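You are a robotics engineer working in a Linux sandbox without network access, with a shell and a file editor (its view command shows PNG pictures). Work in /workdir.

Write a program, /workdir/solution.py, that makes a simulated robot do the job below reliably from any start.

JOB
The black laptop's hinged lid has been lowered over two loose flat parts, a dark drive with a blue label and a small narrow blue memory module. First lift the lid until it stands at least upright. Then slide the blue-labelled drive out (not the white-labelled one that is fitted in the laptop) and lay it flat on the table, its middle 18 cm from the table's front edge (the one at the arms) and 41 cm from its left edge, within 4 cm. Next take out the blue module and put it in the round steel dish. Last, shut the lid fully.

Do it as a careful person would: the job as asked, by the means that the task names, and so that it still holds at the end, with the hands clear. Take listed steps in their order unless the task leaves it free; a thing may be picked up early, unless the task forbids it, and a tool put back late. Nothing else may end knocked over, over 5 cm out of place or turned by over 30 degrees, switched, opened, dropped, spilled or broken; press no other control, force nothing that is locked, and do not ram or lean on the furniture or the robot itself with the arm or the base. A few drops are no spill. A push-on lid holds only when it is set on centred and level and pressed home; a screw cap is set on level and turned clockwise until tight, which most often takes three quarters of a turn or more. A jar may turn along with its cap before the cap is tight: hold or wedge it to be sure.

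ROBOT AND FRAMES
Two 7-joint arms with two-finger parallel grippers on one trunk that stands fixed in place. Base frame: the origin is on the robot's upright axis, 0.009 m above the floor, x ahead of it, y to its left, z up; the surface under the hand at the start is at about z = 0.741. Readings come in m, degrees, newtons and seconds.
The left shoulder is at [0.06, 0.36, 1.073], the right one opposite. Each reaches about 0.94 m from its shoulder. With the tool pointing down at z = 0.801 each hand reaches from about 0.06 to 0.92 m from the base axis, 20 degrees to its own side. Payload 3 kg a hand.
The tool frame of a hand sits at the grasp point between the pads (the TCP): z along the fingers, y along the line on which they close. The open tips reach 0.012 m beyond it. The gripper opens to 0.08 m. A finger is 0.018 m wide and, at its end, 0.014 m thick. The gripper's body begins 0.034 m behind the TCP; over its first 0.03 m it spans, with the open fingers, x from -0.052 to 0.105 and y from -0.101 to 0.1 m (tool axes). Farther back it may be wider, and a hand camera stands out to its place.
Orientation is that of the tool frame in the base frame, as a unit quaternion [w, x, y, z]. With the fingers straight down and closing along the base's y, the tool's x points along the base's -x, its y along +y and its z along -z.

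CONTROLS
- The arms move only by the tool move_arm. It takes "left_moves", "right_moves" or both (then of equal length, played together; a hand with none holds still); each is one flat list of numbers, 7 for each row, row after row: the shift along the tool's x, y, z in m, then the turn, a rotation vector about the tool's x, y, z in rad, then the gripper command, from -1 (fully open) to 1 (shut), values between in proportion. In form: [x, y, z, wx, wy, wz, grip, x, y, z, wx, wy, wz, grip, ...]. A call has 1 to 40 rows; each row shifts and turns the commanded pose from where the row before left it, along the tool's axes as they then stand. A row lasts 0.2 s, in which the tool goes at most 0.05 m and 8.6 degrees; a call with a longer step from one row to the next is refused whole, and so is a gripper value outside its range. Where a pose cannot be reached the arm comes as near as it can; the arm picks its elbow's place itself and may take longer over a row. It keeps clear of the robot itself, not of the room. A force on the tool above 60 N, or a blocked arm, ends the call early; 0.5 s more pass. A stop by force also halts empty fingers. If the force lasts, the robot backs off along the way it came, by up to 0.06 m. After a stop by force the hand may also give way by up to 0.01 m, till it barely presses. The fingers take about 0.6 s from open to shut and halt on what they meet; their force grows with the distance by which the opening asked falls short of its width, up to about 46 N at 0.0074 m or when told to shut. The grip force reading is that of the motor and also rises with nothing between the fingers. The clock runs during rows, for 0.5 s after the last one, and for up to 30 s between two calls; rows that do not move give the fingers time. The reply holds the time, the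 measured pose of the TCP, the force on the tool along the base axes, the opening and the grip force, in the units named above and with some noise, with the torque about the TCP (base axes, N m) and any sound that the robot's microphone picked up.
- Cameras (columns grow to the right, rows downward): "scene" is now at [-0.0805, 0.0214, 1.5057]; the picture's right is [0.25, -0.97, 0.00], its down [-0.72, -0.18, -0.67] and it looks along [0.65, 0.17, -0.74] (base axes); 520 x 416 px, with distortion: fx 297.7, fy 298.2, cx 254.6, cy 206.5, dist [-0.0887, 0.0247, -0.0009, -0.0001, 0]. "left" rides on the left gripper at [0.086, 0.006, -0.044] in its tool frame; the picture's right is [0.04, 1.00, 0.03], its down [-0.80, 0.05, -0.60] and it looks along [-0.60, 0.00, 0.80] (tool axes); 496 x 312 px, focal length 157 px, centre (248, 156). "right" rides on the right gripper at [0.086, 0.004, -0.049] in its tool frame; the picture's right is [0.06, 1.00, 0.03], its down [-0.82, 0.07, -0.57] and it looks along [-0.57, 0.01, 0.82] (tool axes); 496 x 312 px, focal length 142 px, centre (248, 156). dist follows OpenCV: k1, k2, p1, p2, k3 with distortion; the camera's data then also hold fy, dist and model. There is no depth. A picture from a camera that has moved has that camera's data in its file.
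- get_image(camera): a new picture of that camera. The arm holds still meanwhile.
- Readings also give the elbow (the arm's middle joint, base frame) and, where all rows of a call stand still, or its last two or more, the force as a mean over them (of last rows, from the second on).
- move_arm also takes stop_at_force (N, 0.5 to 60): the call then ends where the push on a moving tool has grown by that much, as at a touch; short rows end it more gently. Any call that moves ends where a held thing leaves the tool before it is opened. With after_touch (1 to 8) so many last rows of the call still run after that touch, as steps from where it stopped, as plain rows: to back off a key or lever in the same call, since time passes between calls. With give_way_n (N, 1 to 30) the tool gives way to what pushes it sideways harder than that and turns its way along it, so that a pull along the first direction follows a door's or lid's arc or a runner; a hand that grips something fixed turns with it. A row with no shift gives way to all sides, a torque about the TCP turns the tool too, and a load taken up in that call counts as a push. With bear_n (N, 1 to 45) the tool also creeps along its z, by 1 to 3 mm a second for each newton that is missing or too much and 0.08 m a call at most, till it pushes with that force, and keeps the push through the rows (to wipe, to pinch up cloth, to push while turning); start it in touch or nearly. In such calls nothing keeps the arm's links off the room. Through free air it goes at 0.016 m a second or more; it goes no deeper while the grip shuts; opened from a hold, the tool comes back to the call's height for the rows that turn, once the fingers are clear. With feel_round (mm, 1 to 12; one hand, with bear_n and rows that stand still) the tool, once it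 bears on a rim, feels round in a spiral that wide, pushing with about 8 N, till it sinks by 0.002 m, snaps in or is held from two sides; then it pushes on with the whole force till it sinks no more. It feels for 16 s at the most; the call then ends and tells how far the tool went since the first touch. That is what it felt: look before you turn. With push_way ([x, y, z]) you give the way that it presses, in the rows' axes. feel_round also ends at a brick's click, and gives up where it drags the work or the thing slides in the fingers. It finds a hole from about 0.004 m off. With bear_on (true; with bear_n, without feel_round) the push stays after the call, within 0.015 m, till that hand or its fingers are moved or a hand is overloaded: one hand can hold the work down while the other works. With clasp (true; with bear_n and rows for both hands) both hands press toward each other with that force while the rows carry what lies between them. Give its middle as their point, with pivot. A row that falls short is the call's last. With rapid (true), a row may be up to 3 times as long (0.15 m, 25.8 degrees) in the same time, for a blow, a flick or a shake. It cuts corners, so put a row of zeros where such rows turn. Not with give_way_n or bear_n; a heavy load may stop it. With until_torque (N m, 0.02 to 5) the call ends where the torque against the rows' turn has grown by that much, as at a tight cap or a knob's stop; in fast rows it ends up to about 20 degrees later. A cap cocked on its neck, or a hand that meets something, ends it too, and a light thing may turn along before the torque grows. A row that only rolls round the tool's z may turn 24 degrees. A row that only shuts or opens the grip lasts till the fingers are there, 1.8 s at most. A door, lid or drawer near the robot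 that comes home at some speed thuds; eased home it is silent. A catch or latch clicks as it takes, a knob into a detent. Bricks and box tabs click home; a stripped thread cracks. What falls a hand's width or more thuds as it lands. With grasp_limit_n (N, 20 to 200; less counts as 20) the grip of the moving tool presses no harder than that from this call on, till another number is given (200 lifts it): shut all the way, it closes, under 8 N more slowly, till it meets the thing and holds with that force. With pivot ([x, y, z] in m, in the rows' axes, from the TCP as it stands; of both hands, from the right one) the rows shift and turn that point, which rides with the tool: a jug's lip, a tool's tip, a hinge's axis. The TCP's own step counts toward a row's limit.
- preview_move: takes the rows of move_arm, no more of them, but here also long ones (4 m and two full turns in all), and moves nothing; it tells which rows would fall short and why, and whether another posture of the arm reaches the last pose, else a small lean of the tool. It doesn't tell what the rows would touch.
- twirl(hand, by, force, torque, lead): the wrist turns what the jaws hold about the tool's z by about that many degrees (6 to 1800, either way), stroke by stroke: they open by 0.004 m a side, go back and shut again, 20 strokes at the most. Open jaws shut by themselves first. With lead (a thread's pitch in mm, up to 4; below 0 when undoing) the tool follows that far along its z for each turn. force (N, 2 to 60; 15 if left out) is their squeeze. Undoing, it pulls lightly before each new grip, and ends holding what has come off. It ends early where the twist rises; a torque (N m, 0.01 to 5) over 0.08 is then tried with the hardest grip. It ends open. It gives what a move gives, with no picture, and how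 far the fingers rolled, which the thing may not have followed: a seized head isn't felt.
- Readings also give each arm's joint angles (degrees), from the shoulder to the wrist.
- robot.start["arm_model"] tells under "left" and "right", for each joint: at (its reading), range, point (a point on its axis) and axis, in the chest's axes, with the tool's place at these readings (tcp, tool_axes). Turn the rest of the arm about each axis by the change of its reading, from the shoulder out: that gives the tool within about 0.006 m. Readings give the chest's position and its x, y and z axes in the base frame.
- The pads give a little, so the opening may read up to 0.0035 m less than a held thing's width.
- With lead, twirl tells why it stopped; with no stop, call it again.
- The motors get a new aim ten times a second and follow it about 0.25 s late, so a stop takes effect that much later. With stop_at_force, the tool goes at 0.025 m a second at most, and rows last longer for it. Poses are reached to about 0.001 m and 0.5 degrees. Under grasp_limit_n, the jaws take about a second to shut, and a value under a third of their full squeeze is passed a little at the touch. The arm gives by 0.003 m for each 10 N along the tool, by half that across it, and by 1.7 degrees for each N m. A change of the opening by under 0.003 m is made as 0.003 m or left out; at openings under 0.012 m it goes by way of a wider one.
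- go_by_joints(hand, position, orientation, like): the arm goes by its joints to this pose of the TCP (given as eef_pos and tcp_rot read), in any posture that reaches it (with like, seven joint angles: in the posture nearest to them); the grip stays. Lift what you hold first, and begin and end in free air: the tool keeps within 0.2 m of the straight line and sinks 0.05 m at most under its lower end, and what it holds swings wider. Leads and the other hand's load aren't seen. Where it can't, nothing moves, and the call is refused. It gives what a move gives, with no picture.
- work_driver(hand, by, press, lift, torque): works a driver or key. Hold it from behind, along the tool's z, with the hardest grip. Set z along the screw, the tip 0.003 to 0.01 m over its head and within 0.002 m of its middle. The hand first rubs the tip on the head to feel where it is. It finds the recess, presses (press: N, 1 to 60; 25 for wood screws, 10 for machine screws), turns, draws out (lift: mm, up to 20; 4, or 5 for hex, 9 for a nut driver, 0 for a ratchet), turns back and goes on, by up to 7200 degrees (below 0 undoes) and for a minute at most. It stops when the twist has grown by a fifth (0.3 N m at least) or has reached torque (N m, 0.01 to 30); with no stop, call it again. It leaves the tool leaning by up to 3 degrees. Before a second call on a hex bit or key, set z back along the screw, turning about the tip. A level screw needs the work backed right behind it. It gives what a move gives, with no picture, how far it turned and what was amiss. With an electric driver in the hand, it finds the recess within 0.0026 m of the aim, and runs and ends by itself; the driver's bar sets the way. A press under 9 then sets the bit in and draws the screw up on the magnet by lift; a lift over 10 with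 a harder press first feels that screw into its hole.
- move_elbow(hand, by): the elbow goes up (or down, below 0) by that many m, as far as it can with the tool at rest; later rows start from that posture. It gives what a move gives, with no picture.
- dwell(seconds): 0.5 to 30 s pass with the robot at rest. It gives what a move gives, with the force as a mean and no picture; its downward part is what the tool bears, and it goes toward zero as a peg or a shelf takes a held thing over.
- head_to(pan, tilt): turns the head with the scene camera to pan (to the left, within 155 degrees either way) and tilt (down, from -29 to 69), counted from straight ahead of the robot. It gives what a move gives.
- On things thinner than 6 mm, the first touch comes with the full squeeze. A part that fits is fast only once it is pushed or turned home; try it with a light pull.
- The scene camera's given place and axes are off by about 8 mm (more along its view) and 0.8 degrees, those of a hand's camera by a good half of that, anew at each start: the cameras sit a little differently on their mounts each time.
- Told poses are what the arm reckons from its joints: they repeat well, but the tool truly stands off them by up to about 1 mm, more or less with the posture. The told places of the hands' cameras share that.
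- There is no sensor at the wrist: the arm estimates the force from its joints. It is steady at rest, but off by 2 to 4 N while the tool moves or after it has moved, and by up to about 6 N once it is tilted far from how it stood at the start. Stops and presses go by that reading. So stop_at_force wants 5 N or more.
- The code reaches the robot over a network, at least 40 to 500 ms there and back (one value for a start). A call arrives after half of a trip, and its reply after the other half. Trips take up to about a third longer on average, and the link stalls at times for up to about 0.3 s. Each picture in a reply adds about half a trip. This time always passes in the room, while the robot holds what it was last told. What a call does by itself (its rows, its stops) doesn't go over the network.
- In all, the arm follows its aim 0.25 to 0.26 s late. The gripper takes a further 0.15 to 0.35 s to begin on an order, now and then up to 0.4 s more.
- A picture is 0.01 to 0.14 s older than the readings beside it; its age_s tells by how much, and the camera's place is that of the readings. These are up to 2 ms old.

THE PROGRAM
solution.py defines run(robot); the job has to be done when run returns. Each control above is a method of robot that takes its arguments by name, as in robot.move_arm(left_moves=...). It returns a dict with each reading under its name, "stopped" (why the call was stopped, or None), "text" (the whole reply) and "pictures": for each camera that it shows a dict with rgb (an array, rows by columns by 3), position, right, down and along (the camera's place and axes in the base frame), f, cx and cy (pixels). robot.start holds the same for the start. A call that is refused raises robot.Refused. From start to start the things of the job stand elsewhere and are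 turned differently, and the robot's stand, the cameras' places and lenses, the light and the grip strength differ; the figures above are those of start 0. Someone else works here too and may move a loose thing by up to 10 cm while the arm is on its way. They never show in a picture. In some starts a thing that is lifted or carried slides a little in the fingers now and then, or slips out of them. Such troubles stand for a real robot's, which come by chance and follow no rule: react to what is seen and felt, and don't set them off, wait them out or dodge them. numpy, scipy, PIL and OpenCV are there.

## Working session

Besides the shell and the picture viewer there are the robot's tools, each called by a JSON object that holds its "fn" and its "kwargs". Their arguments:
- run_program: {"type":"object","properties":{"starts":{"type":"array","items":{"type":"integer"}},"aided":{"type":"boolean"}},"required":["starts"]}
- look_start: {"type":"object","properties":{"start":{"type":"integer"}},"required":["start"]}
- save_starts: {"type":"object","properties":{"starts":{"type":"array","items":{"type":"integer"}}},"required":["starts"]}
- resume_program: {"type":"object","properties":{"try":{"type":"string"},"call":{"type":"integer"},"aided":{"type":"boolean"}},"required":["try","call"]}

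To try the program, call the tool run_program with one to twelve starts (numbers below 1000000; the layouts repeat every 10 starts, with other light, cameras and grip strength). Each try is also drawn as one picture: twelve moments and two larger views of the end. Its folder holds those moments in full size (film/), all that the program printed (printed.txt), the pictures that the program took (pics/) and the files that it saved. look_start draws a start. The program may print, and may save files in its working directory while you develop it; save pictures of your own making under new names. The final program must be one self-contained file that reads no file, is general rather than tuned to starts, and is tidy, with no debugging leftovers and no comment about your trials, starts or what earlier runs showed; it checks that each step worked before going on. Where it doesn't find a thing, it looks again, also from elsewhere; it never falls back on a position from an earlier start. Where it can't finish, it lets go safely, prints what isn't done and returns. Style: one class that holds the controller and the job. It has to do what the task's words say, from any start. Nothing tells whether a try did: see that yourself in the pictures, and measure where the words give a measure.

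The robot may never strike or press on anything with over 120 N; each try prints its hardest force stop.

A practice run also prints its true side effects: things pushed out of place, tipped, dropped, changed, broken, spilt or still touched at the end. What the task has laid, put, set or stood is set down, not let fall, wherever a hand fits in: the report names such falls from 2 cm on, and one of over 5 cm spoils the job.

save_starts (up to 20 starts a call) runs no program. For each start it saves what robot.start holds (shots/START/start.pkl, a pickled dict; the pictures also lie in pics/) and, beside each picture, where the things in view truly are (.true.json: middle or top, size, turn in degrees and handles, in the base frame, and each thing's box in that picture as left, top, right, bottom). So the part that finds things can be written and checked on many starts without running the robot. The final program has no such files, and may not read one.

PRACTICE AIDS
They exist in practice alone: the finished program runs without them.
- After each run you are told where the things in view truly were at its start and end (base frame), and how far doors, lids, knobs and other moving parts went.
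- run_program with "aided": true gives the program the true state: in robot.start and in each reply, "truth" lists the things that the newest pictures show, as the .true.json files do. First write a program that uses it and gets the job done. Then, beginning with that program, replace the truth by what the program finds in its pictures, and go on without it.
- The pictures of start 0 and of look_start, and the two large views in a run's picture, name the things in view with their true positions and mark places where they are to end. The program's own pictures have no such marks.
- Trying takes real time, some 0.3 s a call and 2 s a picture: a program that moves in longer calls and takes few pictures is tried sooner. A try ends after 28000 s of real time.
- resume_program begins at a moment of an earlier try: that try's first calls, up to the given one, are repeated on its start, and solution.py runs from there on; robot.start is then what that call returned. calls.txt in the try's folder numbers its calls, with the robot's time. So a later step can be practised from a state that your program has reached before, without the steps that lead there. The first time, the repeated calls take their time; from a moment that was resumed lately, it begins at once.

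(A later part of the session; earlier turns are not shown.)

View /workdir/dev/m0.png

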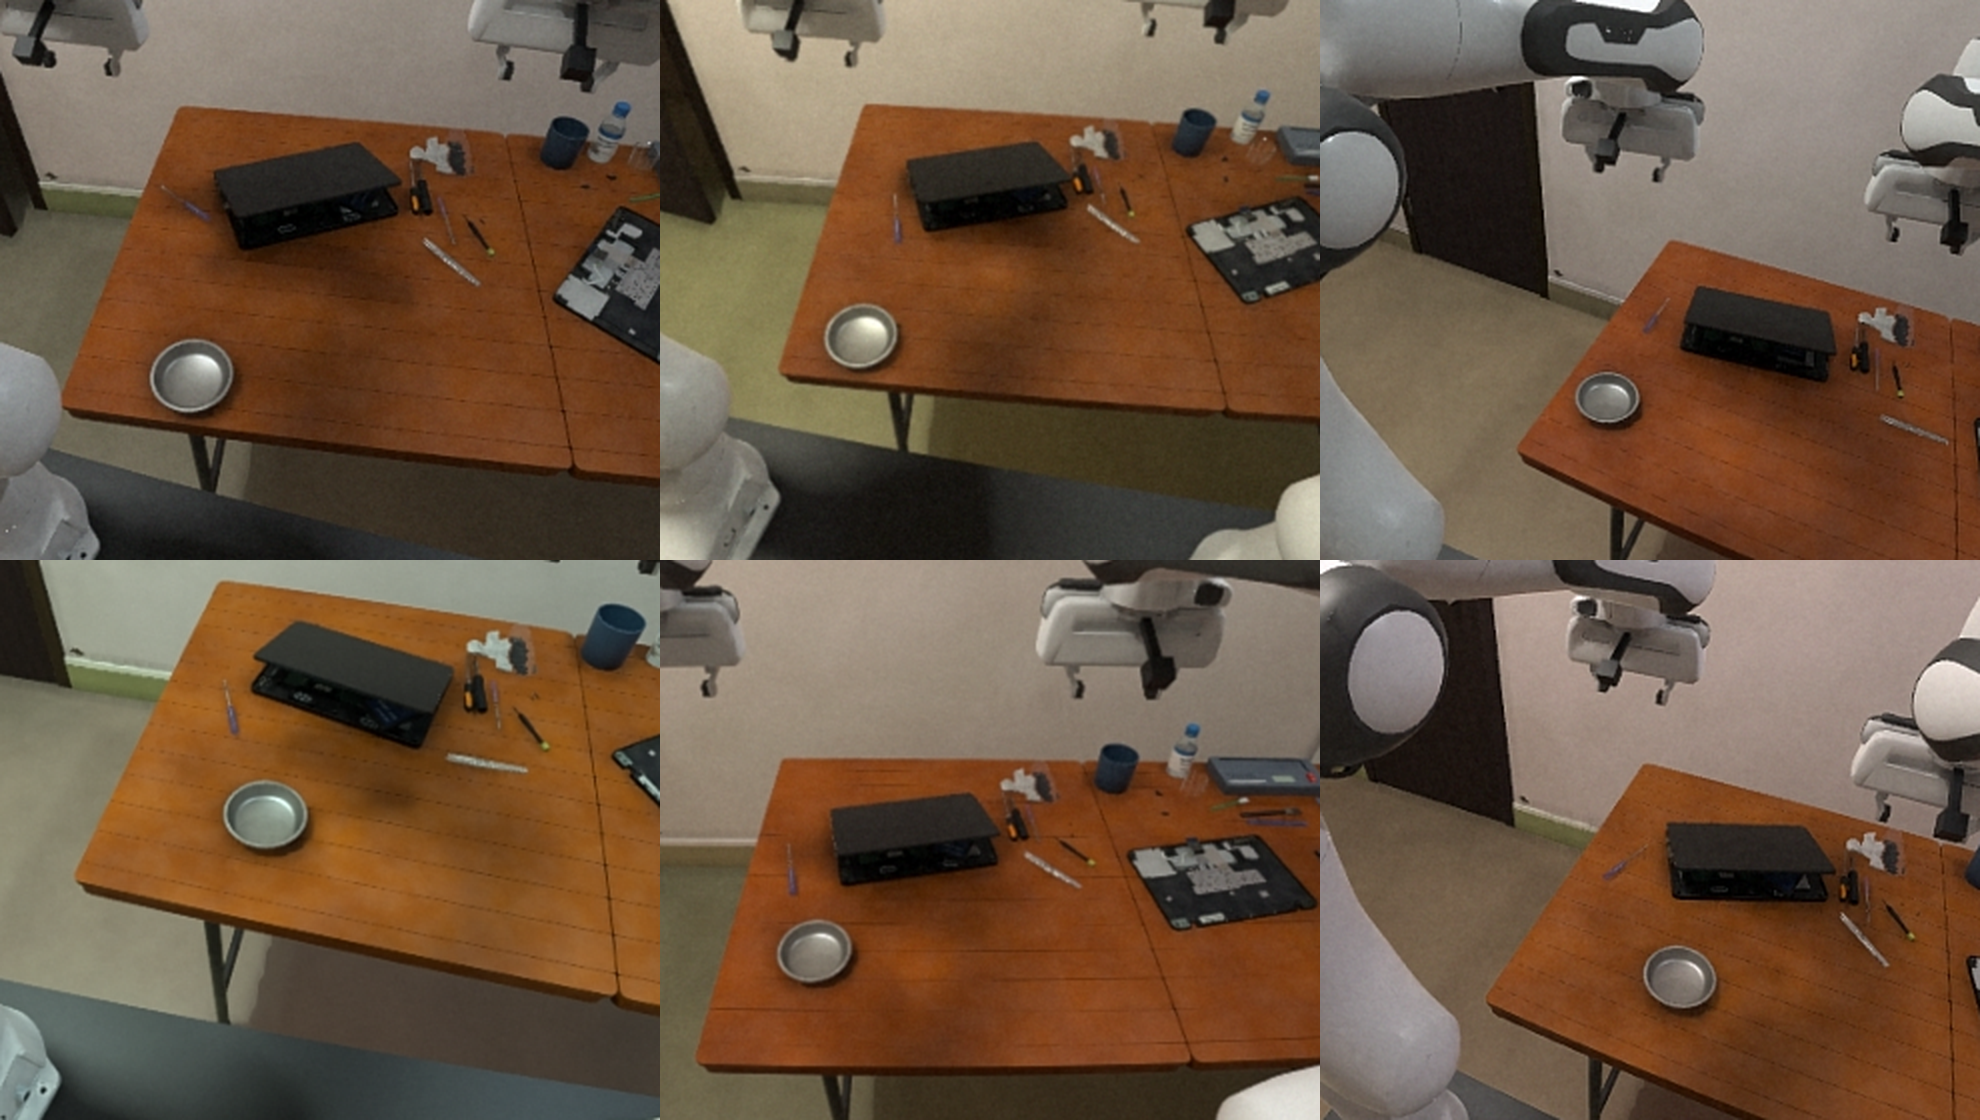

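```bash
cd /workdir && cat > dev/lib.py <<'E'
import numpy as np, pickle
from scipy.spatial.transform import Rotation as Rot
UP=np.array([0,0,1.])
def unit(v):
    v=np.asarray(v,float); return v/np.linalg.norm(v)
def q2R(q): return Rot.from_quat([q[1],q[2],q[3],q[0]]).as_matrix()
def R2q(R):
    x,y,z,w=Rot.from_matrix(R).as_quat(); return [float(w),float(x),float(y),float(z)]
def turn(axis,deg): return Rot.from_rotvec(unit(axis)*np.radians(deg)).as_matrix()
def frame(z,y):
    z=unit(z); y=unit(np.asarray(y,float)-z*np.dot(y,z)); return np.column_stack([np.cross(y,z),y,z])
class Arm:
    def __init__(s,m,chest):
        s.at=np.radians(m['at']); s.lo,s.hi=np.radians(m['range']).T
        s.pt=np.array(m['point'])+chest; s.ax=np.array([unit(a) for a in m['axis']])
        s.tcp=np.array(m['tcp'])+chest; s.R=np.array(m['tool_axes']).T
    def fk(s,q):
        R=np.eye(3); t=np.zeros(3); P=[];A=[]
        Rs=Rot.from_rotvec(s.ax*(q-s.at)[:,None]).as_matrix()
        for i in range(7):
            P.append(R@s.pt[i]+t); A.append(R@s.ax[i])
            t=t+R@(s.pt[i]-Rs[i]@s.pt[i]); R=R@Rs[i]
        return R@s.tcp+t,R@s.R,np.array(P),np.array(A)
    def ik(s,p,R,q,n=150):
        q=np.array(q,float)
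        for k in range(n):
            a,B,P,A=s.fk(q)
            e=np.r_[p-a,0.3*Rot.from_matrix(R@B.T).as_rotvec()]
            if np.linalg.norm(e)<1e-4: break
            J=np.r_[np.cross(A,a-P).T,0.3*A.T]
            dq=J.T@np.linalg.solve(J@J.T+1e-4*np.eye(6),e)
            dq*=min(1,0.2/np.abs(dq).max())
            q=np.clip(q+dq,s.lo,s.hi)
        return q,np.linalg.norm(e)
class Ctl:
    def __init__(s,robot):
        s.r=robot; s.last=robot.start; s.grip={'left':-1.,'right':-1.}; s.th={}; s.note(robot.start); s.n=0
    def note(s,rep):
        t=rep.get('truth')
        if t:
            if isinstance(t,dict): t=t.get('things',t)
            for x in t: s.th[x['name']]=x
        if 'left_eef_pos' in rep: s.last=rep
        return rep
    def pose(s,h): return np.array(s.last[h+'_eef_pos']),q2R(s.last[h+'_tcp_rot'])
    def rows(s,h,way,grip=None,step=0.045,ang=8.0):
        if grip is not None: s.grip[h]=grip
        p,R=s.pose(h); out=[]
        for p1,R1 in way:
            p1=np.array(p1,float); R1=R if R1 is None else R1
            w=Rot.from_matrix(R.T@R1).as_rotvec()
            n=int(max(1,np.ceil(np.linalg.norm(p1-p)/step),np.ceil(np.degrees(np.linalg.norm(w))/ang)))
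            d=(p1-p)/n; dR=Rot.from_rotvec(w/n).as_matrix()
            for i in range(n):
                out.append([*(R.T@d),*(w/n),s.grip[h]]); R=R@dR
            p=p1
        return out
    def go(s,h,way,grip=None,step=0.045,ang=8.0,wait=0,**kw):
        rows=s.rows(h,way,grip,step,ang)+[[0,0,0,0,0,0,s.grip[h]]]*wait
        for i in range(0,len(rows),40):
            rep=s.note(s.r.move_arm(**{h+'_moves':[float(v) for r in rows[i:i+40] for v in r]},**kw))
            if rep['stopped']: break
        p,R=s.pose(h)
        err=(np.round((p-way[-1][0])*1000,1), None if way[-1][1] is None else round(np.degrees(Rot.from_matrix(R.T@way[-1][1]).magnitude()),2)) if way else None
        print(f"t{rep['time']} {h} p",p,'err',err,'F',rep[h+'_ft_force'],'w',rep[h+'_grip_width'],rep[h+'_finger_force'],'q',rep[h+'_joint angles'],'stop',rep['stopped'],[ (k,v) for k,v in rep.items() if 'sound' in k or 'heard' in k])
        return rep
    def pic(s,c,tag=''):
        rep=s.note(s.r.get_image(camera=c)); p=rep['pictures'][c]
        pickle.dump({'pic':p,'truth':dict(s.th),'last':{k:v for k,v in s.last.items() if k!='pictures'}},open(f'p{s.n:02d}_{c}_{tag}.pkl','wb')); s.n+=1
        return p
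E
cat > dev/ik1.py <<'E'
from lib import *
import json
np.set_printoptions(precision=3,suppress=True,linewidth=150)
for s in range(10):
    d=pickle.load(open(f'../shots/{s}/start.pkl','rb'))
    lid=[t for t in json.load(open(f'../shots/{s}/pics/000_scene.true.json'))['things'] if 'lid' in t['name']][0]
    ax=unit(lid['axis']); H=np.array(lid['pivot']); back=np.cross(ax,UP)
    for h,sg in(('left',1),('right',-1)):
        A=Arm(d['arm_model'][h],np.array(d['chest position']))
        q=A.at.copy(); q[6]=-np.pi*0.9
        R=frame(back*np.cos(.5)-UP*np.sin(.5),-ax)
        out=[]
        for a in(10,60,110):
            p=H+sg*0.05*ax+0.18*(-back*np.cos(np.radians(a))+UP*np.sin(np.radians(a)))
            q,e=A.ik(p,R,q); out.append((np.degrees(q).round().astype(int).tolist(),round(float(e),3)))
        print(s,h,out)
E
cd dev && python3 ik1.py
```

```text
0 left [([10, 40, 20, 118, -110, 62, -31], 0.0), ([2, 29, 20, 114, -105, 52, -46], 0.0), ([-4, 42, 16, 91, -105, 42, -60], 0.0)]
0 right [([51, 67, -22, 94, -2, -33, -156], 0.039), ([43, 60, -16, 79, -13, -20, -154], 0.0), ([35, 81, -5, 33, 0, 5, -174], 0.072)]
1 left [([28, 40, 8, 113, -107, 54, -32], 0.0), ([21, 30, 6, 109, -101, 45, -49], 0.0), ([13, 46, 4, 82, -96, 35, -65], 0.0)]
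1 right [([64, 67, -39, 110, 0, -33, -138], 0.081), ([54, 54, -36, 98, -15, -28, -138], 0.0), ([31, 83, -12, 29, 0, 7, -166], 0.013)]
2 left [([40, 47, -12, 98, -125, 30, -26], 0.0), ([35, 44, -15, 86, -105, 17, -52], 0.0), ([33, 84, -41, 33, 0, 15, -131], 0.005)]
2 right [([82, 88, -68, 109, -16, -28, -81], 0.0), ([66, 67, -64, 95, -37, -18, -86], 0.0), ([29, 85, -36, 29, 0, 14, -138], 0.002)]
3 left [([61, 69, -43, 110, -1, -33, -133], 0.074), ([50, 56, -39, 96, -17, -27, -133], 0.0), ([25, 84, -14, 28, 0, 8, -165], 0.017)]
3 right [([31, 47, 5, 99, -107, 48, -39], 0.0), ([25, 40, 4, 92, -98, 40, -57], 0.0), ([16, 63, 7, 54, -85, 35, -84], 0.0)]
4 left [([29, 43, 8, 108, -116, 48, -34], 0.0), ([23, 36, 7, 100, -106, 38, -52], 0.0), ([16, 57, 8, 64, -93, 30, -78], 0.0)]
4 right [([10, 41, 16, 112, -153, 38, -25], 0.0), ([11, 37, 12, 96, -138, 20, -42], 0.0), ([12, 67, 11, 50, -87, 10, -99], 0.0)]
5 left [([33, 41, -1, 110, -106, 47, -32], 0.0), ([27, 32, -3, 104, -99, 39, -50], 0.0), ([17, 50, -3, 75, -89, 30, -69], 0.0)]
5 right [([62, 69, -40, 104, -1, -33, -137], 0.054), ([51, 57, -35, 91, -17, -24, -136], 0.0), ([30, 87, -12, 22, 0, 11, -165], 0.036)]
6 left [([23, 45, 13, 103, -109, 53, -39], 0.0), ([16, 38, 13, 95, -101, 45, -57], 0.0), ([10, 59, 14, 61, -92, 38, -80], 0.0)]
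6 right [([57, 66, -38, 107, -2, -33, -140], 0.066), ([46, 55, -33, 93, -16, -25, -139], 0.0), ([26, 85, -11, 24, 0, 10, -168], 0.03)]
7 left [([31, 43, -7, 105, -141, 31, -18], 0.0), ([29, 41, -13, 90, -123, 14, -39], 0.0), ([14, 71, 1, 43, -69, 13, -106], 0.0)]
7 right [([51, 52, -22, 93, -117, 24, -26], 0.0), ([44, 48, -24, 82, -94, 14, -56], 0.0), ([31, 89, -42, 19, 0, 23, -129], 0.018)]
8 left [([19, 43, 10, 107, -136, 40, -30], 0.0), ([16, 39, 7, 94, -120, 26, -50], 0.0), ([11, 69, 13, 47, -88, 20, -96], 0.0)]
8 right [([35, 46, -5, 101, -130, 33, -26], 0.0), ([31, 43, -8, 87, -111, 19, -50], 0.0), ([21, 83, 0, 24, -54, 22, -118], 0.0)]
9 left [([55, 56, -26, 90, -95, 26, -37], 0.0), ([45, 50, -24, 81, -81, 22, -63], 0.0), ([38, 84, -49, 35, 0, 22, -119], 0.019)]
9 right [([66, 77, -53, 110, -2, -33, -117], 0.053), ([53, 61, -50, 96, -21, -27, -118], 0.0), ([23, 85, -20, 28, 0, 9, -157], 0.014)]
```

```bash
cd /workdir/dev && cat > ik2.py <<'E'
from lib import *
import json
np.set_printoptions(precision=3,suppress=True,linewidth=150)
for s in range(10):
    d=pickle.load(open(f'../shots/{s}/start.pkl','rb'))
    lid=[t for t in json.load(open(f'../shots/{s}/pics/000_scene.true.json'))['things'] if 'lid' in t['name']][0]
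    ax=unit(lid['axis']); H=np.array(lid['pivot']); back=np.cross(ax,UP)
    for h,sg in(('left',1),('right',-1)):
      for ys in (1,):
        A=Arm(d['arm_model'][h],np.array(d['chest position']))
        q=A.at.copy()
        out=[]
        for a,t,f in((60,0,-1),(60,30,-1),(10,55,-1),(60,45,-1),(105,35,-1),(110,30,1),(50,10,1)):
            z=back*np.sin(np.radians(t))-UP*np.cos(np.radians(t)); u=np.cross(z,ax)
            R=frame(z,u*ys*sg)
            p=H+sg*0.1*ax+0.18*(-back*np.cos(np.radians(a))+UP*np.sin(np.radians(a)))-0.012*z-f*0.04*u
            q,e=A.ik(p,R,q); out.append((np.degrees(q).round().astype(int).tolist(),round(float(e),3)))
        print(s,h,out[2:])
E
python3 ik2.py
```

```text
0 left [([48, 31, -27, 125, -98, 32, 61], 0.0), ([36, 21, -27, 119, -69, 22, 17], 0.0), ([12, 34, -11, 95, -33, 26, -26], 0.0), ([14, 33, -10, 103, -33, 24, -23], 0.0), ([11, 18, 4, 124, -16, 32, -30], 0.0)]
0 right [([31, 99, 0, 6, 1, 131, -91], 0.623), ([31, 99, 0, 6, 1, 109, -91], 0.535), ([31, 78, 0, 22, 0, 43, -91], 0.102), ([31, 80, 0, 22, 0, 47, -91], 0.063), ([31, 99, 0, 6, 0, 116, -91], 0.368)]
1 left [([55, 33, -29, 120, -98, 29, 58], 0.0), ([41, 24, -26, 114, -64, 21, 10], 0.0), ([17, 39, -8, 86, -31, 30, -31], 0.0), ([19, 37, -7, 95, -31, 27, -28], 0.0), ([17, 21, 6, 118, -16, 35, -33], 0.0)]
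1 right [([26, 99, -1, 6, -3, 144, -89], 0.678), ([26, 99, 0, 6, -3, 134, -90], 0.635), ([25, 71, -1, 32, 0, 41, -87], 0.042), ([25, 77, -1, 26, 0, 47, -87], 0.002), ([25, 99, -1, 6, 0, 137, -87], 0.445)]
2 left [([73, 66, -56, 113, -9, -22, -20], 0.0), ([39, 41, -25, 94, -27, 7, -37], 0.0), ([22, 75, -14, 26, 0, 46, -66], 0.026), ([20, 88, -13, 6, 1, 59, -66], 0.009), ([19, 99, -6, 6, 4, 139, -62], 0.451)]
2 right [([65, 61, -48, 115, -3, -27, -36], 0.0), ([35, 41, -22, 95, -23, 3, -46], 0.0), ([20, 71, -10, 32, 0, 43, -72], 0.026), ([23, 65, -10, 49, 0, 38, -71], 0.0), ([27, 35, -8, 96, 2, 40, -71], 0.0)]
3 left [([29, 50, -11, 111, 1, -33, -80], 0.014), ([22, 42, -4, 93, -5, 1, -81], 0.0), ([19, 76, -2, 24, 0, 44, -87], 0.045), ([20, 80, -2, 21, 0, 49, -87], 0.005), ([19, 99, -1, 6, 1, 136, -86], 0.442)]
3 right [([65, 47, -42, 107, -86, 15, 49], 0.0), ([40, 35, -22, 98, -51, 20, -4], 0.0), ([18, 59, -2, 52, -25, 42, -42], 0.0), ([20, 51, -2, 70, -26, 36, -37], 0.0), ([19, 32, 8, 100, -16, 42, -37], 0.0)]
4 left [([72, 47, -49, 110, -102, 9, 65], 0.0), ([45, 32, -27, 105, -53, 14, -5], 0.0), ([20, 52, -2, 64, -25, 35, -44], 0.0), ([21, 47, -2, 79, -26, 31, -40], 0.0), ([19, 28, 8, 108, -16, 38, -42], 0.0)]
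4 right [([56, 53, -38, 122, -3, -33, -52], 0.035), ([31, 35, -16, 105, -23, -4, -55], 0.0), ([16, 67, 7, 39, -15, 40, -75], 0.0), ([14, 54, 6, 67, -17, 30, -71], 0.0), ([10, 30, 11, 106, -12, 36, -71], 0.0)]
5 left [([54, 36, -31, 117, -99, 25, 57], 0.0), ([38, 27, -25, 110, -61, 20, 5], 0.0), ([14, 44, -5, 78, -29, 32, -35], 0.0), ([16, 40, -4, 89, -29, 29, -32], 0.0), ([14, 24, 7, 113, -16, 37, -35], 0.0)]
5 right [([34, 51, -10, 107, 1, -32, -81], 0.0), ([27, 45, -3, 86, -4, 4, -82], 0.0), ([25, 80, -2, 17, 0, 46, -87], 0.064), ([25, 82, -2, 17, 0, 50, -87], 0.025), ([25, 99, -1, 6, 0, 131, -86], 0.427)]
6 left [([62, 43, -39, 110, -87, 19, 49], 0.0), ([40, 33, -23, 101, -52, 21, -2], 0.0), ([17, 53, -4, 61, -25, 39, -39], 0.0), ([19, 48, -4, 75, -26, 35, -35], 0.0), ([18, 29, 7, 103, -15, 41, -36], 0.0)]
6 right [([27, 50, -6, 108, 1, -33, -85], 0.0), ([23, 44, -2, 88, -3, 3, -85], 0.0), ([21, 78, -1, 19, 0, 46, -88], 0.059), ([21, 80, -1, 19, 0, 50, -88], 0.02), ([21, 99, -1, 6, 0, 133, -88], 0.437)]
7 left [([67, 65, -56, 118, -14, -32, -21], 0.0), ([27, 37, -17, 98, -40, 3, -33], 0.0), ([18, 70, -10, 34, 0, 42, -73], 0.009), ([21, 58, -10, 61, 0, 33, -73], 0.0), ([25, 32, -7, 101, 1, 38, -73], 0.0)]
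7 right [([24, 99, -8, 6, -25, 137, -75], 0.629), ([28, 99, -1, 6, -24, 125, -81], 0.572), ([23, 80, -14, 16, 0, 50, -65], 0.035), ([25, 78, -14, 24, 1, 51, -64], 0.0), ([22, 99, -6, 6, 5, 135, -60], 0.441)]
8 left [([74, 68, -61, 119, -17, -29, -11], 0.0), ([34, 37, -22, 100, -41, 4, -28], 0.0), ([14, 71, 6, 31, -21, 45, -64], 0.0), ([13, 56, 6, 64, -24, 33, -57], 0.0), ([8, 32, 14, 102, -17, 38, -57], 0.0)]
8 right [([73, 65, -54, 115, -7, -24, -25], 0.0), ([41, 41, -25, 96, -26, 5, -38], 0.0), ([23, 73, -13, 29, 0, 45, -68], 0.021), ([27, 63, -12, 53, 0, 37, -67], 0.0), ([32, 35, -9, 97, 2, 40, -67], 0.0)]
9 left [([25, 99, -10, 6, -31, 132, -67], 0.585), ([29, 99, -1, 6, -30, 119, -73], 0.521), ([24, 79, -19, 19, 0, 52, -56], 0.031), ([25, 82, -18, 17, 1, 56, -55], 0.0), ([22, 99, -8, 6, 6, 134, -50], 0.431)]
9 right [([37, 52, -22, 112, 1, -33, -70], 0.013), ([22, 42, -9, 94, -11, 0, -71], 0.0), ([16, 76, -4, 25, 0, 43, -83], 0.04), ([16, 80, -4, 21, 0, 49, -83], 0.0), ([15, 99, -2, 6, 1, 137, -82], 0.442)]
```

```bash
cd /workdir && cat > dev/e1.py <<'E'
def run(robot):
    np.set_printoptions(precision=4,suppress=True,linewidth=200)
    c=Ctl(robot)
    print([a for a in dir(robot) if not a.startswith('_')])
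    print(robot.start.get('truth'))
    lid=c.th['laptop screen lid']; ax=unit(lid['axis']); H=np.array(lid['pivot']); back=np.cross(ax,UP)
    h='left' if np.linalg.norm(H+0.1*ax-[.06,.36,1.07])<np.linalg.norm(H-0.1*ax-[.06,-.36,1.07]) else 'right'
    sg=1 if h=='left' else -1
    def P(a,t,r=0.178,f=-1,w=0.04):
        z=back*np.sin(np.radians(t))-UP*np.cos(np.radians(t)); u=np.cross(z,ax)
        return H+sg*0.06*ax+r*(-back*np.cos(np.radians(a))+UP*np.sin(np.radians(a)))-0.012*z-f*w*u, frame(z,u*sg)
    Rd=frame(-UP,ax)
    rep=c.go(h,[(H-0.27*back+0.16*UP,Rd)]); print(rep.keys(), rep['text'], rep['pictures'].keys())
    c.pic(h,'front')
    way=[P(25,30,0.27),P(9,55,0.24)]
    print(robot.preview_move(**{h+'_moves':[float(v) for r in c.rows(h,way) for v in r]}))
    c.go(h,way)
    c.pic(h,'pre'); c.pic('scene')
    c.go(h,[P(12,55)],step=0.02)
    c.pic(h,'in')
    for a in (15,18,21,25,30,40,50,60,70,80,90,100,105):
        t=np.interp(a,[30,105],[55,40])
        rep=c.go(h,[P(a,t)],step=0.01,wait=3)
        if a in (25,50,90): c.pic('scene'); print(c.th['laptop screen lid'])
    print(rep['text'])
    p,R=c.pose(h)
    c.go(h,[(p+0.06*UP-0.02*back,R)])
    c.go(h,[(H-0.15*back+0.25*UP,R),(H-0.15*back+0.20*UP,Rd)])
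    c.pic(h,'top'); c.pic('scene')
    c.go(h,[(H-0.12*back+0.10*UP,Rd)])
    c.pic(h,'top2')
    c.go(h,[(H-0.07*back+0.12*UP,turn(ax,25)@Rd)]) if False else None
    for k,v in c.th.items(): print(k,v)
E
cat dev/lib.py dev/e1.py > solution.py
```

```text
(no output)
```

{"fn": "run_program", "kwargs": {"starts": [0], "aided": true}}

```text
start 0: the program ran to its end; ended at 39 s after 30 calls; force stops 0; side effects: speaker left tipped; speaker right tipped; speaker left was pushed out of place; laptop was pushed out of place; speaker right was pushed out of place; picture: runs/003_start0/film.png
truly, at the start (base frame, m): laptop screen lid middle [0.736, 0.162, 0.787], turned to 15.0 degrees (shut 0.0, open 130.0); solid state drive middle [0.745, 0.078, 0.755], turned 166.0 degrees; table front strip top [0.43, -0.286, 0.741], turned -83.0 degrees; steel screw dish middle [0.31, 0.231, 0.752], turned -64.0 degrees; clear purple screwdriver middle [0.658, 0.37, 0.746], turned 61.0 degrees; tweezer leaf middle [0.63, -0.122, 0.746], turned to -0.0 degrees (shut 0.0, open 3.0); green socket board middle [0.694, 0.295, 0.75], turned -58.0 degrees; steel tweezers middle [0.633, -0.117, 0.742], turned 52.0 degrees; yellow-capped precision screwdriver middle [0.709, -0.161, 0.746], turned 30.0 degrees; slim pink screwdriver middle [0.732, -0.105, 0.745], turned -164.0 degrees; left laptop speaker middle [0.633, 0.168, 0.748], turned -58.0 degrees
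truly, at the end (base frame, m): laptop screen lid middle [0.775, 0.193, 0.764], turned to 1.1 degrees (shut 0.0, open 130.0); table front strip top [0.43, -0.286, 0.741], turned -83.0 degrees; steel screw dish middle [0.31, 0.231, 0.752], turned -64.0 degrees; opened laptop middle [0.775, 0.193, 0.748], turned -68.0 degrees; long black and orange screwdriver middle [0.806, -0.038, 0.749], turned 9.0 degrees; clear purple screwdriver middle [0.658, 0.37, 0.746], turned 61.0 degrees; thick black screwdriver middle [0.804, -0.055, 0.751], turned 13.0 degrees; slim pink screwdriver middle [0.732, -0.105, 0.745], turned -164.0 degrees; tweezer leaf middle [0.63, -0.122, 0.746], turned to -0.0 degrees (shut 0.0, open 3.0); steel tweezers middle [0.633, -0.117, 0.742], turned 52.0 degrees; crumpled tissue middle [0.915, -0.066, 0.747]; yellow-capped precision screwdriver middle [0.709, -0.161, 0.746], turned 30.0 degrees; clear scrap bag middle [0.936, -0.117, 0.748]
truly, parts that move: laptop screen lid turns from 0 (shut) to 130 (open) degrees: 15 at the start, 1.1 to 15.7 on the way, 1.1 at the end; tweezer leaf turns from 0 (shut) to 3 (open) degrees: -0 at the start, -0 to -0 on the way, -0 at the end
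lt': 0, 'foot_top_z': [0.741, 0.742]}
yellow-capped precision screwdriver {'name': 'yellow-capped precision screwdriver', 'centre': [0.709, -0.161, 0.746], 'size': [0.105, 0.011, 0.011], 'yaw': 30.0, 'tilt': 1, 'foot_top_z': [0.74, 0.753]}
slim pink screwdriver {'name': 'slim pink screwdriver', 'centre': [0.732, -0.105, 0.745], 'size': [0.124, 0.008, 0.008], 'yaw': -164.0, 'tilt': 0, 'foot_top_z': [0.741, 0.749]}
left laptop speaker {'name': 'left laptop speaker', 'centre': [0.688, 0.225, 0.753], 'size': [0.05, 0.018, 0.008], 'yaw': -82.0, 'tilt': 90, 'foot_top_z': [0.744, 0.762]}
right laptop speaker {'name': 'right laptop speaker', 'centre': [0.723, 0.107, 0.752], 'size': [0.05, 0.016, 0.008], 'yaw': -68.0, 'tilt': 90, 'foot_top_z': [0.744, 0.76]}
memory module {'name': 'memory module', 'centre': [0.677, 0.172, 0.748], 'size': [0.068, 0.022, 0.003], 'yaw': -58.0, 'tilt': 0, 'foot_top_z': [0.747, 0.75]}
opened laptop {'name': 'opened laptop', 'centre': [0.775, 0.193, 0.748], 'size': [0.302, 0.204, 0.014], 'yaw': -68.0, 'tilt': 0, 'foot_top_z': [0.741, 0.755]}
long black and orange screwdriver {'name': 'long black and orange screwdriver', 'centre': [0.806, -0.038, 0.749], 'size': [0.151, 0.016, 0.016], 'yaw': 9.0, 'tilt': 0, 'foot_top_z': [0.741, 0.757]}
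thick black screwdriver {'name': 'thick black screwdriver', 'centre': [0.804, -0.055, 0.751], 'size': [0.136, 0.019, 0.019], 'yaw': 13.0, 'tilt': 0, 'foot_top_z': [0.741, 0.76]}
hard drive {'name': 'hard drive', 'centre': [0.759, 0.076, 0.747], 'size': [0.07, 0.1, 0.007], 'yaw': -58.0, 'tilt': 0, 'foot_top_z': [0.744, 0.751]}
blue memory module {'name': 'blue memory module', 'centre': [0.702, 0.222, 0.749], 'size': [0.068, 0.022, 0.003], 'yaw': -161.0, 'tilt': 2, 'foot_top_z': [0.747, 0.752]}
crumpled tissue {'name': 'crumpled tissue', 'centre': [0.915, -0.066, 0.747], 'corners': [[0.973, -0.069, 0.744], [0.907, -0.022, 0.751], [0.861, -0.085, 0.751], [0.871, -0.108, 0.744]], 'top_z': 0.76}
clear scrap bag {'name': 'clear scrap bag', 'centre': [0.936, -0.117, 0.748], 'corners': [[1.02, -0.124, 0.742], [1.022, -0.108, 0.744], [0.864, -0.111, 0.747], [0.876, -0.144, 0.745]], 'top_z': 0.759}
laptop battery {'name': 'laptop battery', 'centre': [0.84, 0.216, 0.749], 'size': [0.204, 0.049, 0.011], 'yaw': -68.0, 'tilt': 0, 'foot_top_z': [0.744, 0.755]}
screwdriver bit {'name': 'screwdriver bit', 'centre': [0.748, -0.168, 0.743], 'size': [0.015, 0.003, 0.003], 'yaw': 46.0, 'tilt': 0, 'foot_top_z': [0.741, 0.744]}
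```

```bash
cd /workdir && ls runs/003_start0 runs/003_start0/pics && cut -c1-1500 runs/003_start0/printed.txt | head -90; cat runs/003_start0/calls.txt | cut -c1-200
```

```text
runs/003_start0:
calls.txt
film
film.png
p00_left_front.pkl
p01_left_pre.pkl
p02_scene_.pkl
p03_left_in.pkl
p04_scene_.pkl
p05_scene_.pkl
p06_scene_.pkl
p07_left_top.pkl
p08_scene_.pkl
p09_left_top2.pkl
pics
printed.txt
solution.py

runs/003_start0/pics:
000_left.json
000_left.png
000_right.json
000_right.png
000_scene.json
000_scene.png
002_left.json
002_left.png
006_left.json
006_left.png
007_scene.json
007_scene.png
009_left.json
009_left.png
015_scene.json
015_scene.png
020_scene.json
020_scene.png
026_scene.json
026_scene.png
032_left.json
032_left.png
033_scene.json
033_scene.png
035_left.json
035_left.png
['Refused', 'start']
[{'name': 'laptop screen lid', 'centre': [0.736, 0.162, 0.787], 'handles': [[0.658, 0.113, 0.811]], 'moves': 'turns', 'axis': [-0.53, 0.85, 0.0], 'pivot': [0.815, 0.211, 0.758], 'now': 15.0, 'shut_open': [0.0, 130.0]}, {'name': 'solid state drive', 'centre': [0.745, 0.078, 0.755], 'size': [0.07, 0.1, 0.007], 'yaw': 166.0, 'tilt': 0, 'foot_top_z': [0.751, 0.759]}, {'name': 'table front strip', 'top': [0.43, -0.286, 0.741], 'size': [1.24, 0.22], 'yaw': -83.0}, {'name': 'steel screw dish', 'centre': [0.31, 0.231, 0.752], 'size': [0.118, 0.115, 0.023], 'yaw': -64.0, 'tilt': 0, 'foot_top_z': [0.741, 0.764]}, {'name': 'clear purple screwdriver', 'centre': [0.658, 0.37, 0.746], 'size': [0.135, 0.014, 0.014], 'yaw': 61.0, 'tilt': 2, 'foot_top_z': [0.737, 0.755]}, {'name': 'tweezer leaf', 'centre': [0.63, -0.122, 0.746], 'moves': 'turns', 'axis': [-0.79, 0.62, 0.0], 'pivot': [0.594, -0.167, 0.742], 'now': -0.0, 'shut_open': [0.0, 3.0]}, {'name': 'green socket board', 'centre':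 [0.694, 0.295, 0.75], 'size': [0.031, 0.091, 0.007], 'yaw': -58.0, 'tilt': 0, 'foot_top_z': [0.747, 0.754]}, {'name': 'steel tweezers', 'centre': [0.633, -0.117, 0.742], 'size': [0.125, 0.008, 0.001], 'yaw': 52.0, 'tilt': 0, 'foot_top_z': [0.741, 0.742]}, {'name': 'yellow-capped precision screwdriver', 'centre': [0.709, -0.161, 0.746], 'size': [0.105, 0.011, 0.011], 'yaw': 30.0, 'tilt': 1, 'foot_top_z': [0.74, 0.753]}, {'name': 'slim pink screwdriver', 'centre': [0.732, -0.105, 0.745], 'size': [0.124, 0.008, 0.0
t2.6 left p [0.5853 0.0677 0.9177] err (array([-0.6, -0.4, -0.3]), np.float64(0.11)) F [-1.4, 0.1, 1.0] w 0.0799 0.1 q [13.5, 20.9, 16.3, 115.5, -8.4, 44.7, 66.8] stop None []
dict_keys(['stopped', 'text', 'time', 'left_eef_pos', 'left_tcp_rot', 'left_ft_force', 'left_wrist_torque', 'left_grip_width', 'left_finger_force', 'left_joint angles', 'left_elbow', 'right_eef_pos', 'right_tcp_rot', 'right_ft_force', 'right_wrist_torque', 'right_grip_width', 'right_finger_force', 'right_joint angles', 'right_elbow', "left joints allow a turn about the tool's z of", 'chest position', 'chest axes', 'head pan, tilt', 'truth', 'pictures']) time: 2.6
left_eef_pos: [0.5853, 0.0677, 0.9177]
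left_tcp_rot: [0.001, -0.275, 0.961, 0.0]
left_ft_force: [-1.4, 0.1, 1.0]
left_wrist_torque: [0.02, -0.08, -0.07]
left_grip_width: 0.0799
left_finger_force: 0.1
left_joint angles: [13.5, 20.9, 16.3, 115.5, -8.4, 44.7, 66.8]
left_elbow: [0.236, 0.294, 1.34]
right_eef_pos: [0.5672, -0.1426, 1.1451]
right_tcp_rot: [0.001, 0.001, 1.0, 0.0]
right_ft_force: [-0.1, -1.0, 0.6]
right_wrist_torque: [0.02, 0.02, -0.07]
right_grip_width: 0.0799
right_finger_force: 0.0
right_joint angles: [17.3, -1.7, 5.8, 109.7, 0.1, 72.0, 23.2]
right_elbow: [0.1271, -0.3301, 1.3912]
left joints allow a turn about the tool's z of: [300.0, -60.0]
chest position: [-0.0001, 0.0003, 1.073]
chest axes: [[1.0, -0.0001, 0.0002], [0.0001, 1.0, -0.0002], [-0.0002, 0.0002, 1.0]]
head pan, tilt: [14.4, 47.6] dict_keys([])
{'stopped': None, 'text': 'every row is in reach', 'every row is in reach': '', 'truth': [{'name': 'laptop screen lid', 'centre': [0.736, 0.162, 0.787], 'handles': [[0.658, 0.113, 0.811]], 'moves': 'turns', 'axis': [-0.53, 0.85, 0.0], 'pivot': [0.815, 0.211, 0.758], 'now': 15.0, 'shut_open': [0.0, 130.0]}, {'name': 'solid state drive', 'centre': [0.745, 0.078, 0.755], 'size': [0.07, 0.1, 0.007], 'yaw': 166.0, 'tilt': 0, 'foot_top_z': [0.751, 0.759]}, {'name': 'table front strip', 'top': [0.43, -0.286, 0.741], 'size': [1.24, 0.22], 'yaw': -83.0}, {'name': 'steel screw dish', 'centre': [0.31, 0.231, 0.752], 'size': [0.118, 0.115, 0.023], 'yaw': -64.0, 'tilt': 0, 'foot_top_z': [0.741, 0.764]}, {'name': 'right laptop speaker', 'centre': [0.69, 0.063, 0.748], 'size': [0.05, 0.016, 0.008], 'yaw': -58.0, 'tilt': 0, 'foot_top_z': [0.744, 0.752]}, {'name': 'left laptop speaker', 'centre': [0.633, 0.168, 0.748], 'size': [0.05, 0.018, 0.008], 'yaw': -58.0, 'tilt': 0, 'foot_top_z': [0.744, 0.752]}, {'name':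 'memory module', 'centre': [0.677, 0.172, 0.748], 'size': [0.068, 0.022, 0.003], 'yaw': -58.0, 'tilt': 0, 'foot_top_z': [0.747, 0.75]}, {'name': 'hard drive', 'centre': [0.759, 0.076, 0.747], 'size': [0.07, 0.1, 0.007], 'yaw': -58.0, 'tilt': 0, 'foot_top_z': [0.744, 0.751]}, {'name': 'opened laptop', 'centre': [0.732, 0.159, 0.748], 'size': [0.302, 0.204, 0.014], 'yaw': -58.0, 'tilt': 0, 'foot_top_z': [0.741, 0.755]}, {'name': 'tweezer leaf', 'centre': [0.63, -0.122, 0.746], 'moves': 
t6.6 left p [0.5935 0.144  0.8358] err (array([0.3, 0.6, 0.6]), np.float64(0.26)) F [-0.4, 0.1, 0.3] w 0.0799 0.1 q [27.1, 27.1, 4.3, 125.6, -95.7, 48.9, 55.7] stop None []
t8.2 left p [0.6459 0.1765 0.8341] err (array([-0.7, -0.2, -0.6]), np.float64(0.38)) F [0.1, -1.2, 0.0] w 0.0799 0.1 q [23.2, 30.5, 1.6, 119.7, -99.1, 44.2, 52.7] stop None []
t9.9 left p [0.6489 0.1778 0.8425] err (array([ 0.4, -0.1, -1.2]), np.float64(0.46)) F [-1.0, 0.8, -4.6] w 0.0799 0.4 q [23.2, 29.7, 1.5, 119.9, -99.2, 44.4, 52.4] stop None []
t11.5 left p [0.6518 0.1795 0.8529] err (array([1.1, 0.2, 0.2]), np.float64(0.49)) F [2.6, 0.0, -4.6] w 0.0799 0.1 q [22.8, 28.5, 1.5, 119.9, -97.8, 44.1, 51.1] stop None []
t12.9 left p [0.6534 0.1808 0.8611] err (array([ 0. , -0.1, -0.3]), np.float64(0.1)) F [2.2, 0.2, -6.2] w 0.0799 0.5 q [22.5, 27.5, 1.5, 120.2, -97.4, 43.6, 49.6] stop None []
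t14.5 left p [0.6576 0.1828 0.8726] err (array([ 0.1, -0.7, -0.3]), np.float64(0.12)) F [1.6, -0.9, -5.6] w 0.0799 0.2 q [22.1, 26.3, 1.4, 120.2, -96.5, 43.0, 48.0] stop None []
{'name': 'laptop screen lid', 'centre': [0.741, 0.165, 0.803], 'handles': [[0.669, 0.119, 0.845]], 'moves': 'turns', 'axis': [-0.54, 0.84, 0.0], 'pivot': [0.814, 0.211, 0.758], 'now': 15.3, 'shut_open': [0.0, 130.0]}
t16.2 left p [0.6632 0.1887 0.8865] err (array([-0.4,  1.4, -0.1]), np.float64(0.07)) F [2.0, -1.0, -4.5] w 0.0799 0.3 q [21.4, 24.9, 1.2, 120.2, -95.5, 42.5, 45.9] stop None []
t18.2 left p [0.6799 0.1962 0.9115] err (array([ 0.1, -1.2, -0.1]), np.float64(0.2)) F [-0.1, 0.4, -5.3] w 0.0799 0.1 q [19.3, 23.2, 1.1, 118.5, -91.1, 39.4, 39.3] stop None []
t20.2 left p [0.6993 0.2097 0.9332] err (array([-0.3, -0.1,  0.2]), np.float64(0.52)) F [-0.2, -1.4, -5.5] w 0.0799 0.1 q [16.8, 22.4, 0.9, 116.3, -86.5, 36.4, 31.6] stop None []
{'name': 'laptop screen lid', 'centre': [0.765, 0.181, 0.832], 'handles': [[0.715, 0.148, 0.906]], 'moves': 'turns', 'axis': [-0.55, 0.83, 0.0], 'pivot': [0.814, 0.214, 0.755], 'now': 15.6, 'shut_open': [0.0, 130.0]}
t22.3 left p [0.7224 0.2247 0.9495] err (array([ 0.1,  0.8, -0.7]), np.float64(0.31)) F [-1.4, 0.4, -5.1] w 0.0799 0.3 q [14.4, 23.1, 0.9, 112.8, -81.1, 34.6, 24.2] stop None []
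t24.3 left p [0.7468 0.2388 0.9647] err (array([-0.5, -0.7,  2. ]), np.float64(0.41)) F [0.2, -0.1, 1.4] w 0.0799 0.1 q [11.7, 24.3, 1.4, 109.0, -75.4, 32.7, 16.9] stop None [('heard', 'thud, thud')]
t26.3 left p [0.7735 0.2561 0.9695] err (array([-0.3,  0.1, -0.6]), np.float64(0.22)) F [0.0, 0.7, 1.2] w 0.0799 0.0 q [8.6, 27.2, 2.3, 104.0, -69.2, 31.6, 8.2] stop None []
t28.3 left p [0.8016 0.2736 0.9719] err (array([ 0.5,  0.5, -0.2]), np.float64(0.34)) F [-0.2, 0.4, 0.5] w 0.0799 0.0 q [5.5, 30.8, 3.6, 98.4, -63.4, 31.1, 0.5] stop None []
{'name': 'laptop screen lid', 'centre': [0.775, 0.193, 0.764], 'handles': [[0.686, 0.158, 0.765]], 'moves': 'turns', 'axis': [-0.37, 0.93, 0.0], 'pivot': [0.865, 0.23, 0.758], 'now': 1.1, 'shut_open': [0.0, 130.0]}
t30.5 left p [0.8282 0.29   0.9686] err (array([-0.2, -0.1,  0. ]), np.float64(0.55)) F [-0.1, -0.2, -0.3] w 0.0799 0.1 q [3.1, 35.1, 4.7, 92.3, -59.2, 31.6, -5.7] stop None []
t32.1 left p [0.8415 0.298  0.9648] err (array([-0.3, -0.4, -0. ]), np.float64(0.31)) F [-0.3, -0.3, 0.9] w 0.0799 0.1 q [1.6, 37.6, 5.9, 88.6, -56.0, 32.7, -9.5] stop None []
time: 32.1
left_eef_pos: [0.8415, 0.298, 0.9648]
left_tcp_rot: [0.165, 0.454, 0.823, 0.3]
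left_ft_force: [-0.3, -0.3, 0.9]
left_mean force: [0.02, -0.29, 0.97]
left_wrist_torque: [0.23, -0.22, 0.15]
left_grip_width: 0.0799
left_finger_force: 0.1
left_joint angles: [1.6, 37.6, 5.9, 88.6, -56.0, 32.7, -9.5]
left_elbow: [0.3179, 0.3439, 1.273]
right_eef_pos: [0.5674, -0.143, 1.1448]
right_tcp_rot: [0.001, 0.001, 1.0, 0.0]
right_ft_force: [0.1, -0.6, -1.6]
right_mean force: [0.04, -0.54, -1.43]
right_wrist_torque: [-0.13, -0.09, -0.02]
right_grip_width: 0.0799
right_finger_force: 0.1
right_joint angles: [17.3, -1.8, 5.8, 109.7, 0.1, 72.0, 23.2]
right_elbow: [0.127, -0.3311, 1.3912]
left joints allow a turn about the tool's z of: [200.0, -190.0]
chest position: [0.0001, 0.0001, 1.073]
chest axes: [[1.0, 0.0, 0.0], [0.0, 1.0, 0.0], [0.0, 0.0, 1.0]]
head pan, tilt: [14.4, 47.6]
t33.1 left p [0.8255 0.2879 1.0243] err (array([ 1. ,  0.5, -0.5]), np.float64(0.5)) F [-0.5, 1.4, -0.2] w 0.0799 0.0 q [1.0, 30.5, 8.3, 91.7, -51.7, 36.7, -13.7] stop None []
t37.3 left p [0.6879 0.1312 0.9592] err (array([ 0.2, -0.4,  1.2]), np.float64(0.34)) F [-0.4, -0.5, 1.0] w 0.0799 0.2 q [7.5, 27.8, 14.4, 97.6, -7.9, 55.4, 56.8] stop None []
t38.7 left p [0.713  0.1475 0.8576] err (array([-0.2, -0. , -0.4]), np.float64(0.19)) F [-0.6, -0.6, 0.2] w 0.0799 0.0 q [7.9, 39.5, 11.8, 94.4, -10.1, 47.1, 55.7] stop None []
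laptop screen lid {'name': 'laptop screen lid', 'centre': [0.775, 0.193, 0.764], 'handles': [[0.686, 0.158, 0.765]], 'moves': 'turns', 'axis': [-0.37, 0.93, 0.0], 'pivot': [0.865, 0.23, 0.758], 'now': 1.1, 'shut_open': [0.0, 130.0]}
solid state drive {'name': 'solid state drive', 'centre': [0.789, 0.114, 0.754], 'size': [0.07, 0.1, 0.007], 'yaw': 161.0, 'tilt': 0, 'foot_top_z': [0.751, 0.758]}
table front strip {'name': 'table front strip', 'top': [0.43, -0.286, 0.741], 'size': [1.24, 0.22], 'yaw': -83.0}
steel screw dish {'name': 'steel screw dish', 'centre': [0.31, 0.231, 0.752], 'size': [0.118, 0.115, 0.023], 'yaw': -64.0, 'tilt': 0, 'foot_top_z': [0.741, 0.764]}
clear purple screwdriver {'name': 'clear purple screwdriver', 'centre': [0.658, 0.37, 0.746], 'size': [0.135, 0.014, 0.014], 'yaw': 61.0, 'tilt': 2, 'foot_top_z': [0.737, 0.755]}
tweezer leaf {'name': 'tweezer leaf', 'centre': [0.63, -0.122, 0.746], 'moves': 'turns', 'axis': [-0.79, 0.62, 0.0], 'pivot': [0.594, -0.167, 0.742], 'now': -0.0, 'shut_open': [0.0, 3.0]}
green socket board {'name': 'green socket board', 'centre': [0.76, 0.333, 0.75], 'size': [0.031, 0.091, 0.007], 'yaw': -68.0, 'tilt': 0, 'foot_top_z': [0.747, 0.754]}
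steel tweezers {'name': 'steel tweezers', 'centre': [0.633, -0.117, 0.742], 'size': [0.125, 0.008, 0.001], 'yaw': 52.0, 'tilt': 0, 'foot_top_z': [0.741, 0.742]}
yellow-capped precision screwdriver {'name': 'yellow-capped precision screwdriver', 'centre': [0.709, -0.161, 0.746], 'size': [0.105, 0.011, 0.011], 'yaw': 30.0, 'tilt': 1, 'foot_top_z': [0.74, 0.753]}
slim pink screwdriver {'name': 'slim pink screwdriver', 'centre': [0.732, -0.105, 0.745], 'size': [0.124, 0.008, 0.008], 'yaw': -164.0, 'tilt': 0, 'foot_top_z': [0.741, 0.749]}
left laptop speaker {'name': 'left laptop speaker', 'centre': [0.688, 0.225, 0.753], 'size': [0.05, 0.018, 0.008], 'yaw': -82.0, 'tilt': 90, 'foot_top_z': [0.744, 0.762]}
right laptop speaker {'name': 'right laptop speaker', 'centre': [0.723, 0.107, 0.752], 'size': [0.05, 0.016, 0.008], 'yaw': -68.0, 'tilt': 90, 'foot_top_z': [0.744, 0.76]}
memory module {'name': 'memory module', 'centre': [0.677, 0.172, 0.748], 'size': [0.068, 0.022, 0.003], 'yaw': -58.0, 'tilt': 0, 'foot_top_z': [0.747, 0.75]}
opened laptop {'name': 'opened laptop', 'centre': [0.775, 0.193, 0.748], 'size': [0.302, 0.204, 0.014], 'yaw': -68.0, 'tilt': 0, 'foot_top_z': [0.741, 0.755]}
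long black and orange screwdriver {'name': 'long black and orange screwdriver', 'centre': [0.806, -0.038, 0.749], 'size': [0.151, 0.016, 0.016], 'yaw': 9.0, 'tilt': 0, 'foot_top_z': [0.741, 0.757]}
thick black screwdriver {'name': 'thick black screwdriver', 'centre': [0.804, -0.055, 0.751], 'size': [0.136, 0.019, 0.019], 'yaw': 13.0, 'tilt': 0, 'foot_top_z': [0.741, 0.76]}
hard drive {'name': 'hard drive', 'centre': [0.759, 0.076, 0.747], 'size': [0.07, 0.1, 0.007], 'yaw': -58.0, 'tilt': 0, 'foot_top_z': [0.744, 0.751]}
blue memory module {'name': 'blue memory module', 'centre': [0.702, 0.222, 0.749], 'size': [0.068, 0.022, 0.003], 'yaw': -161.0, 'tilt': 2, 'foot_top_z': [0.747, 0.752]}
crumpled tissue {'name': 'crumpled tissue', 'centre': [0.915, -0.066, 0.747], 'corners': [[0.973, -0.069, 0.744], [0.907, -0.022, 0.751], [0.861, -0.085, 0.751], [0.871, -0.108, 0.744]], 'top_z': 0.76}
clear scrap bag {'name': 'clear scrap bag', 'centre': [0.936, -0.117, 0.748], 'corners': [[1.02, -0.124, 0.742], [1.022, -0.108, 0.744], [0.864, -0.111, 0.747], [0.876, -0.144, 0.745]], 'top_z': 0.759}
laptop battery {'name': 'laptop battery', 'centre': [0.84, 0.216, 0.749], 'size': [0.204, 0.049, 0.011], 'yaw': -68.0, 'tilt': 0, 'foot_top_z': [0.744, 0.755]}
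1 2.6 s move_arm
2 2.6 s get_image
3 2.8 s preview_move
4 6.6 s move_arm
5 6.7 s get_image
6 6.8 s get_image
7 8.2 s move_arm
8 8.3 s get_image
9 9.9 s move_arm
10 11.5 s move_arm
11 12.9 s move_arm
12 14.5 s move_arm
13 14.6 s get_image
14 16.2 s move_arm
15 18.2 s move_arm
16 20.2 s move_arm
17 20.3 s get_image
18 22.3 s move_arm
19 24.3 s move_arm
20 26.3 s move_arm
21 28.3 s move_arm
22 28.4 s get_image
23 30.5 s move_arm
24 32.1 s move_arm
25 33.1 s move_arm
26 37.3 s move_arm
27 37.3 s get_image
28 37.5 s get_image
29 38.7 s move_arm
30 38.8 s get_image
```

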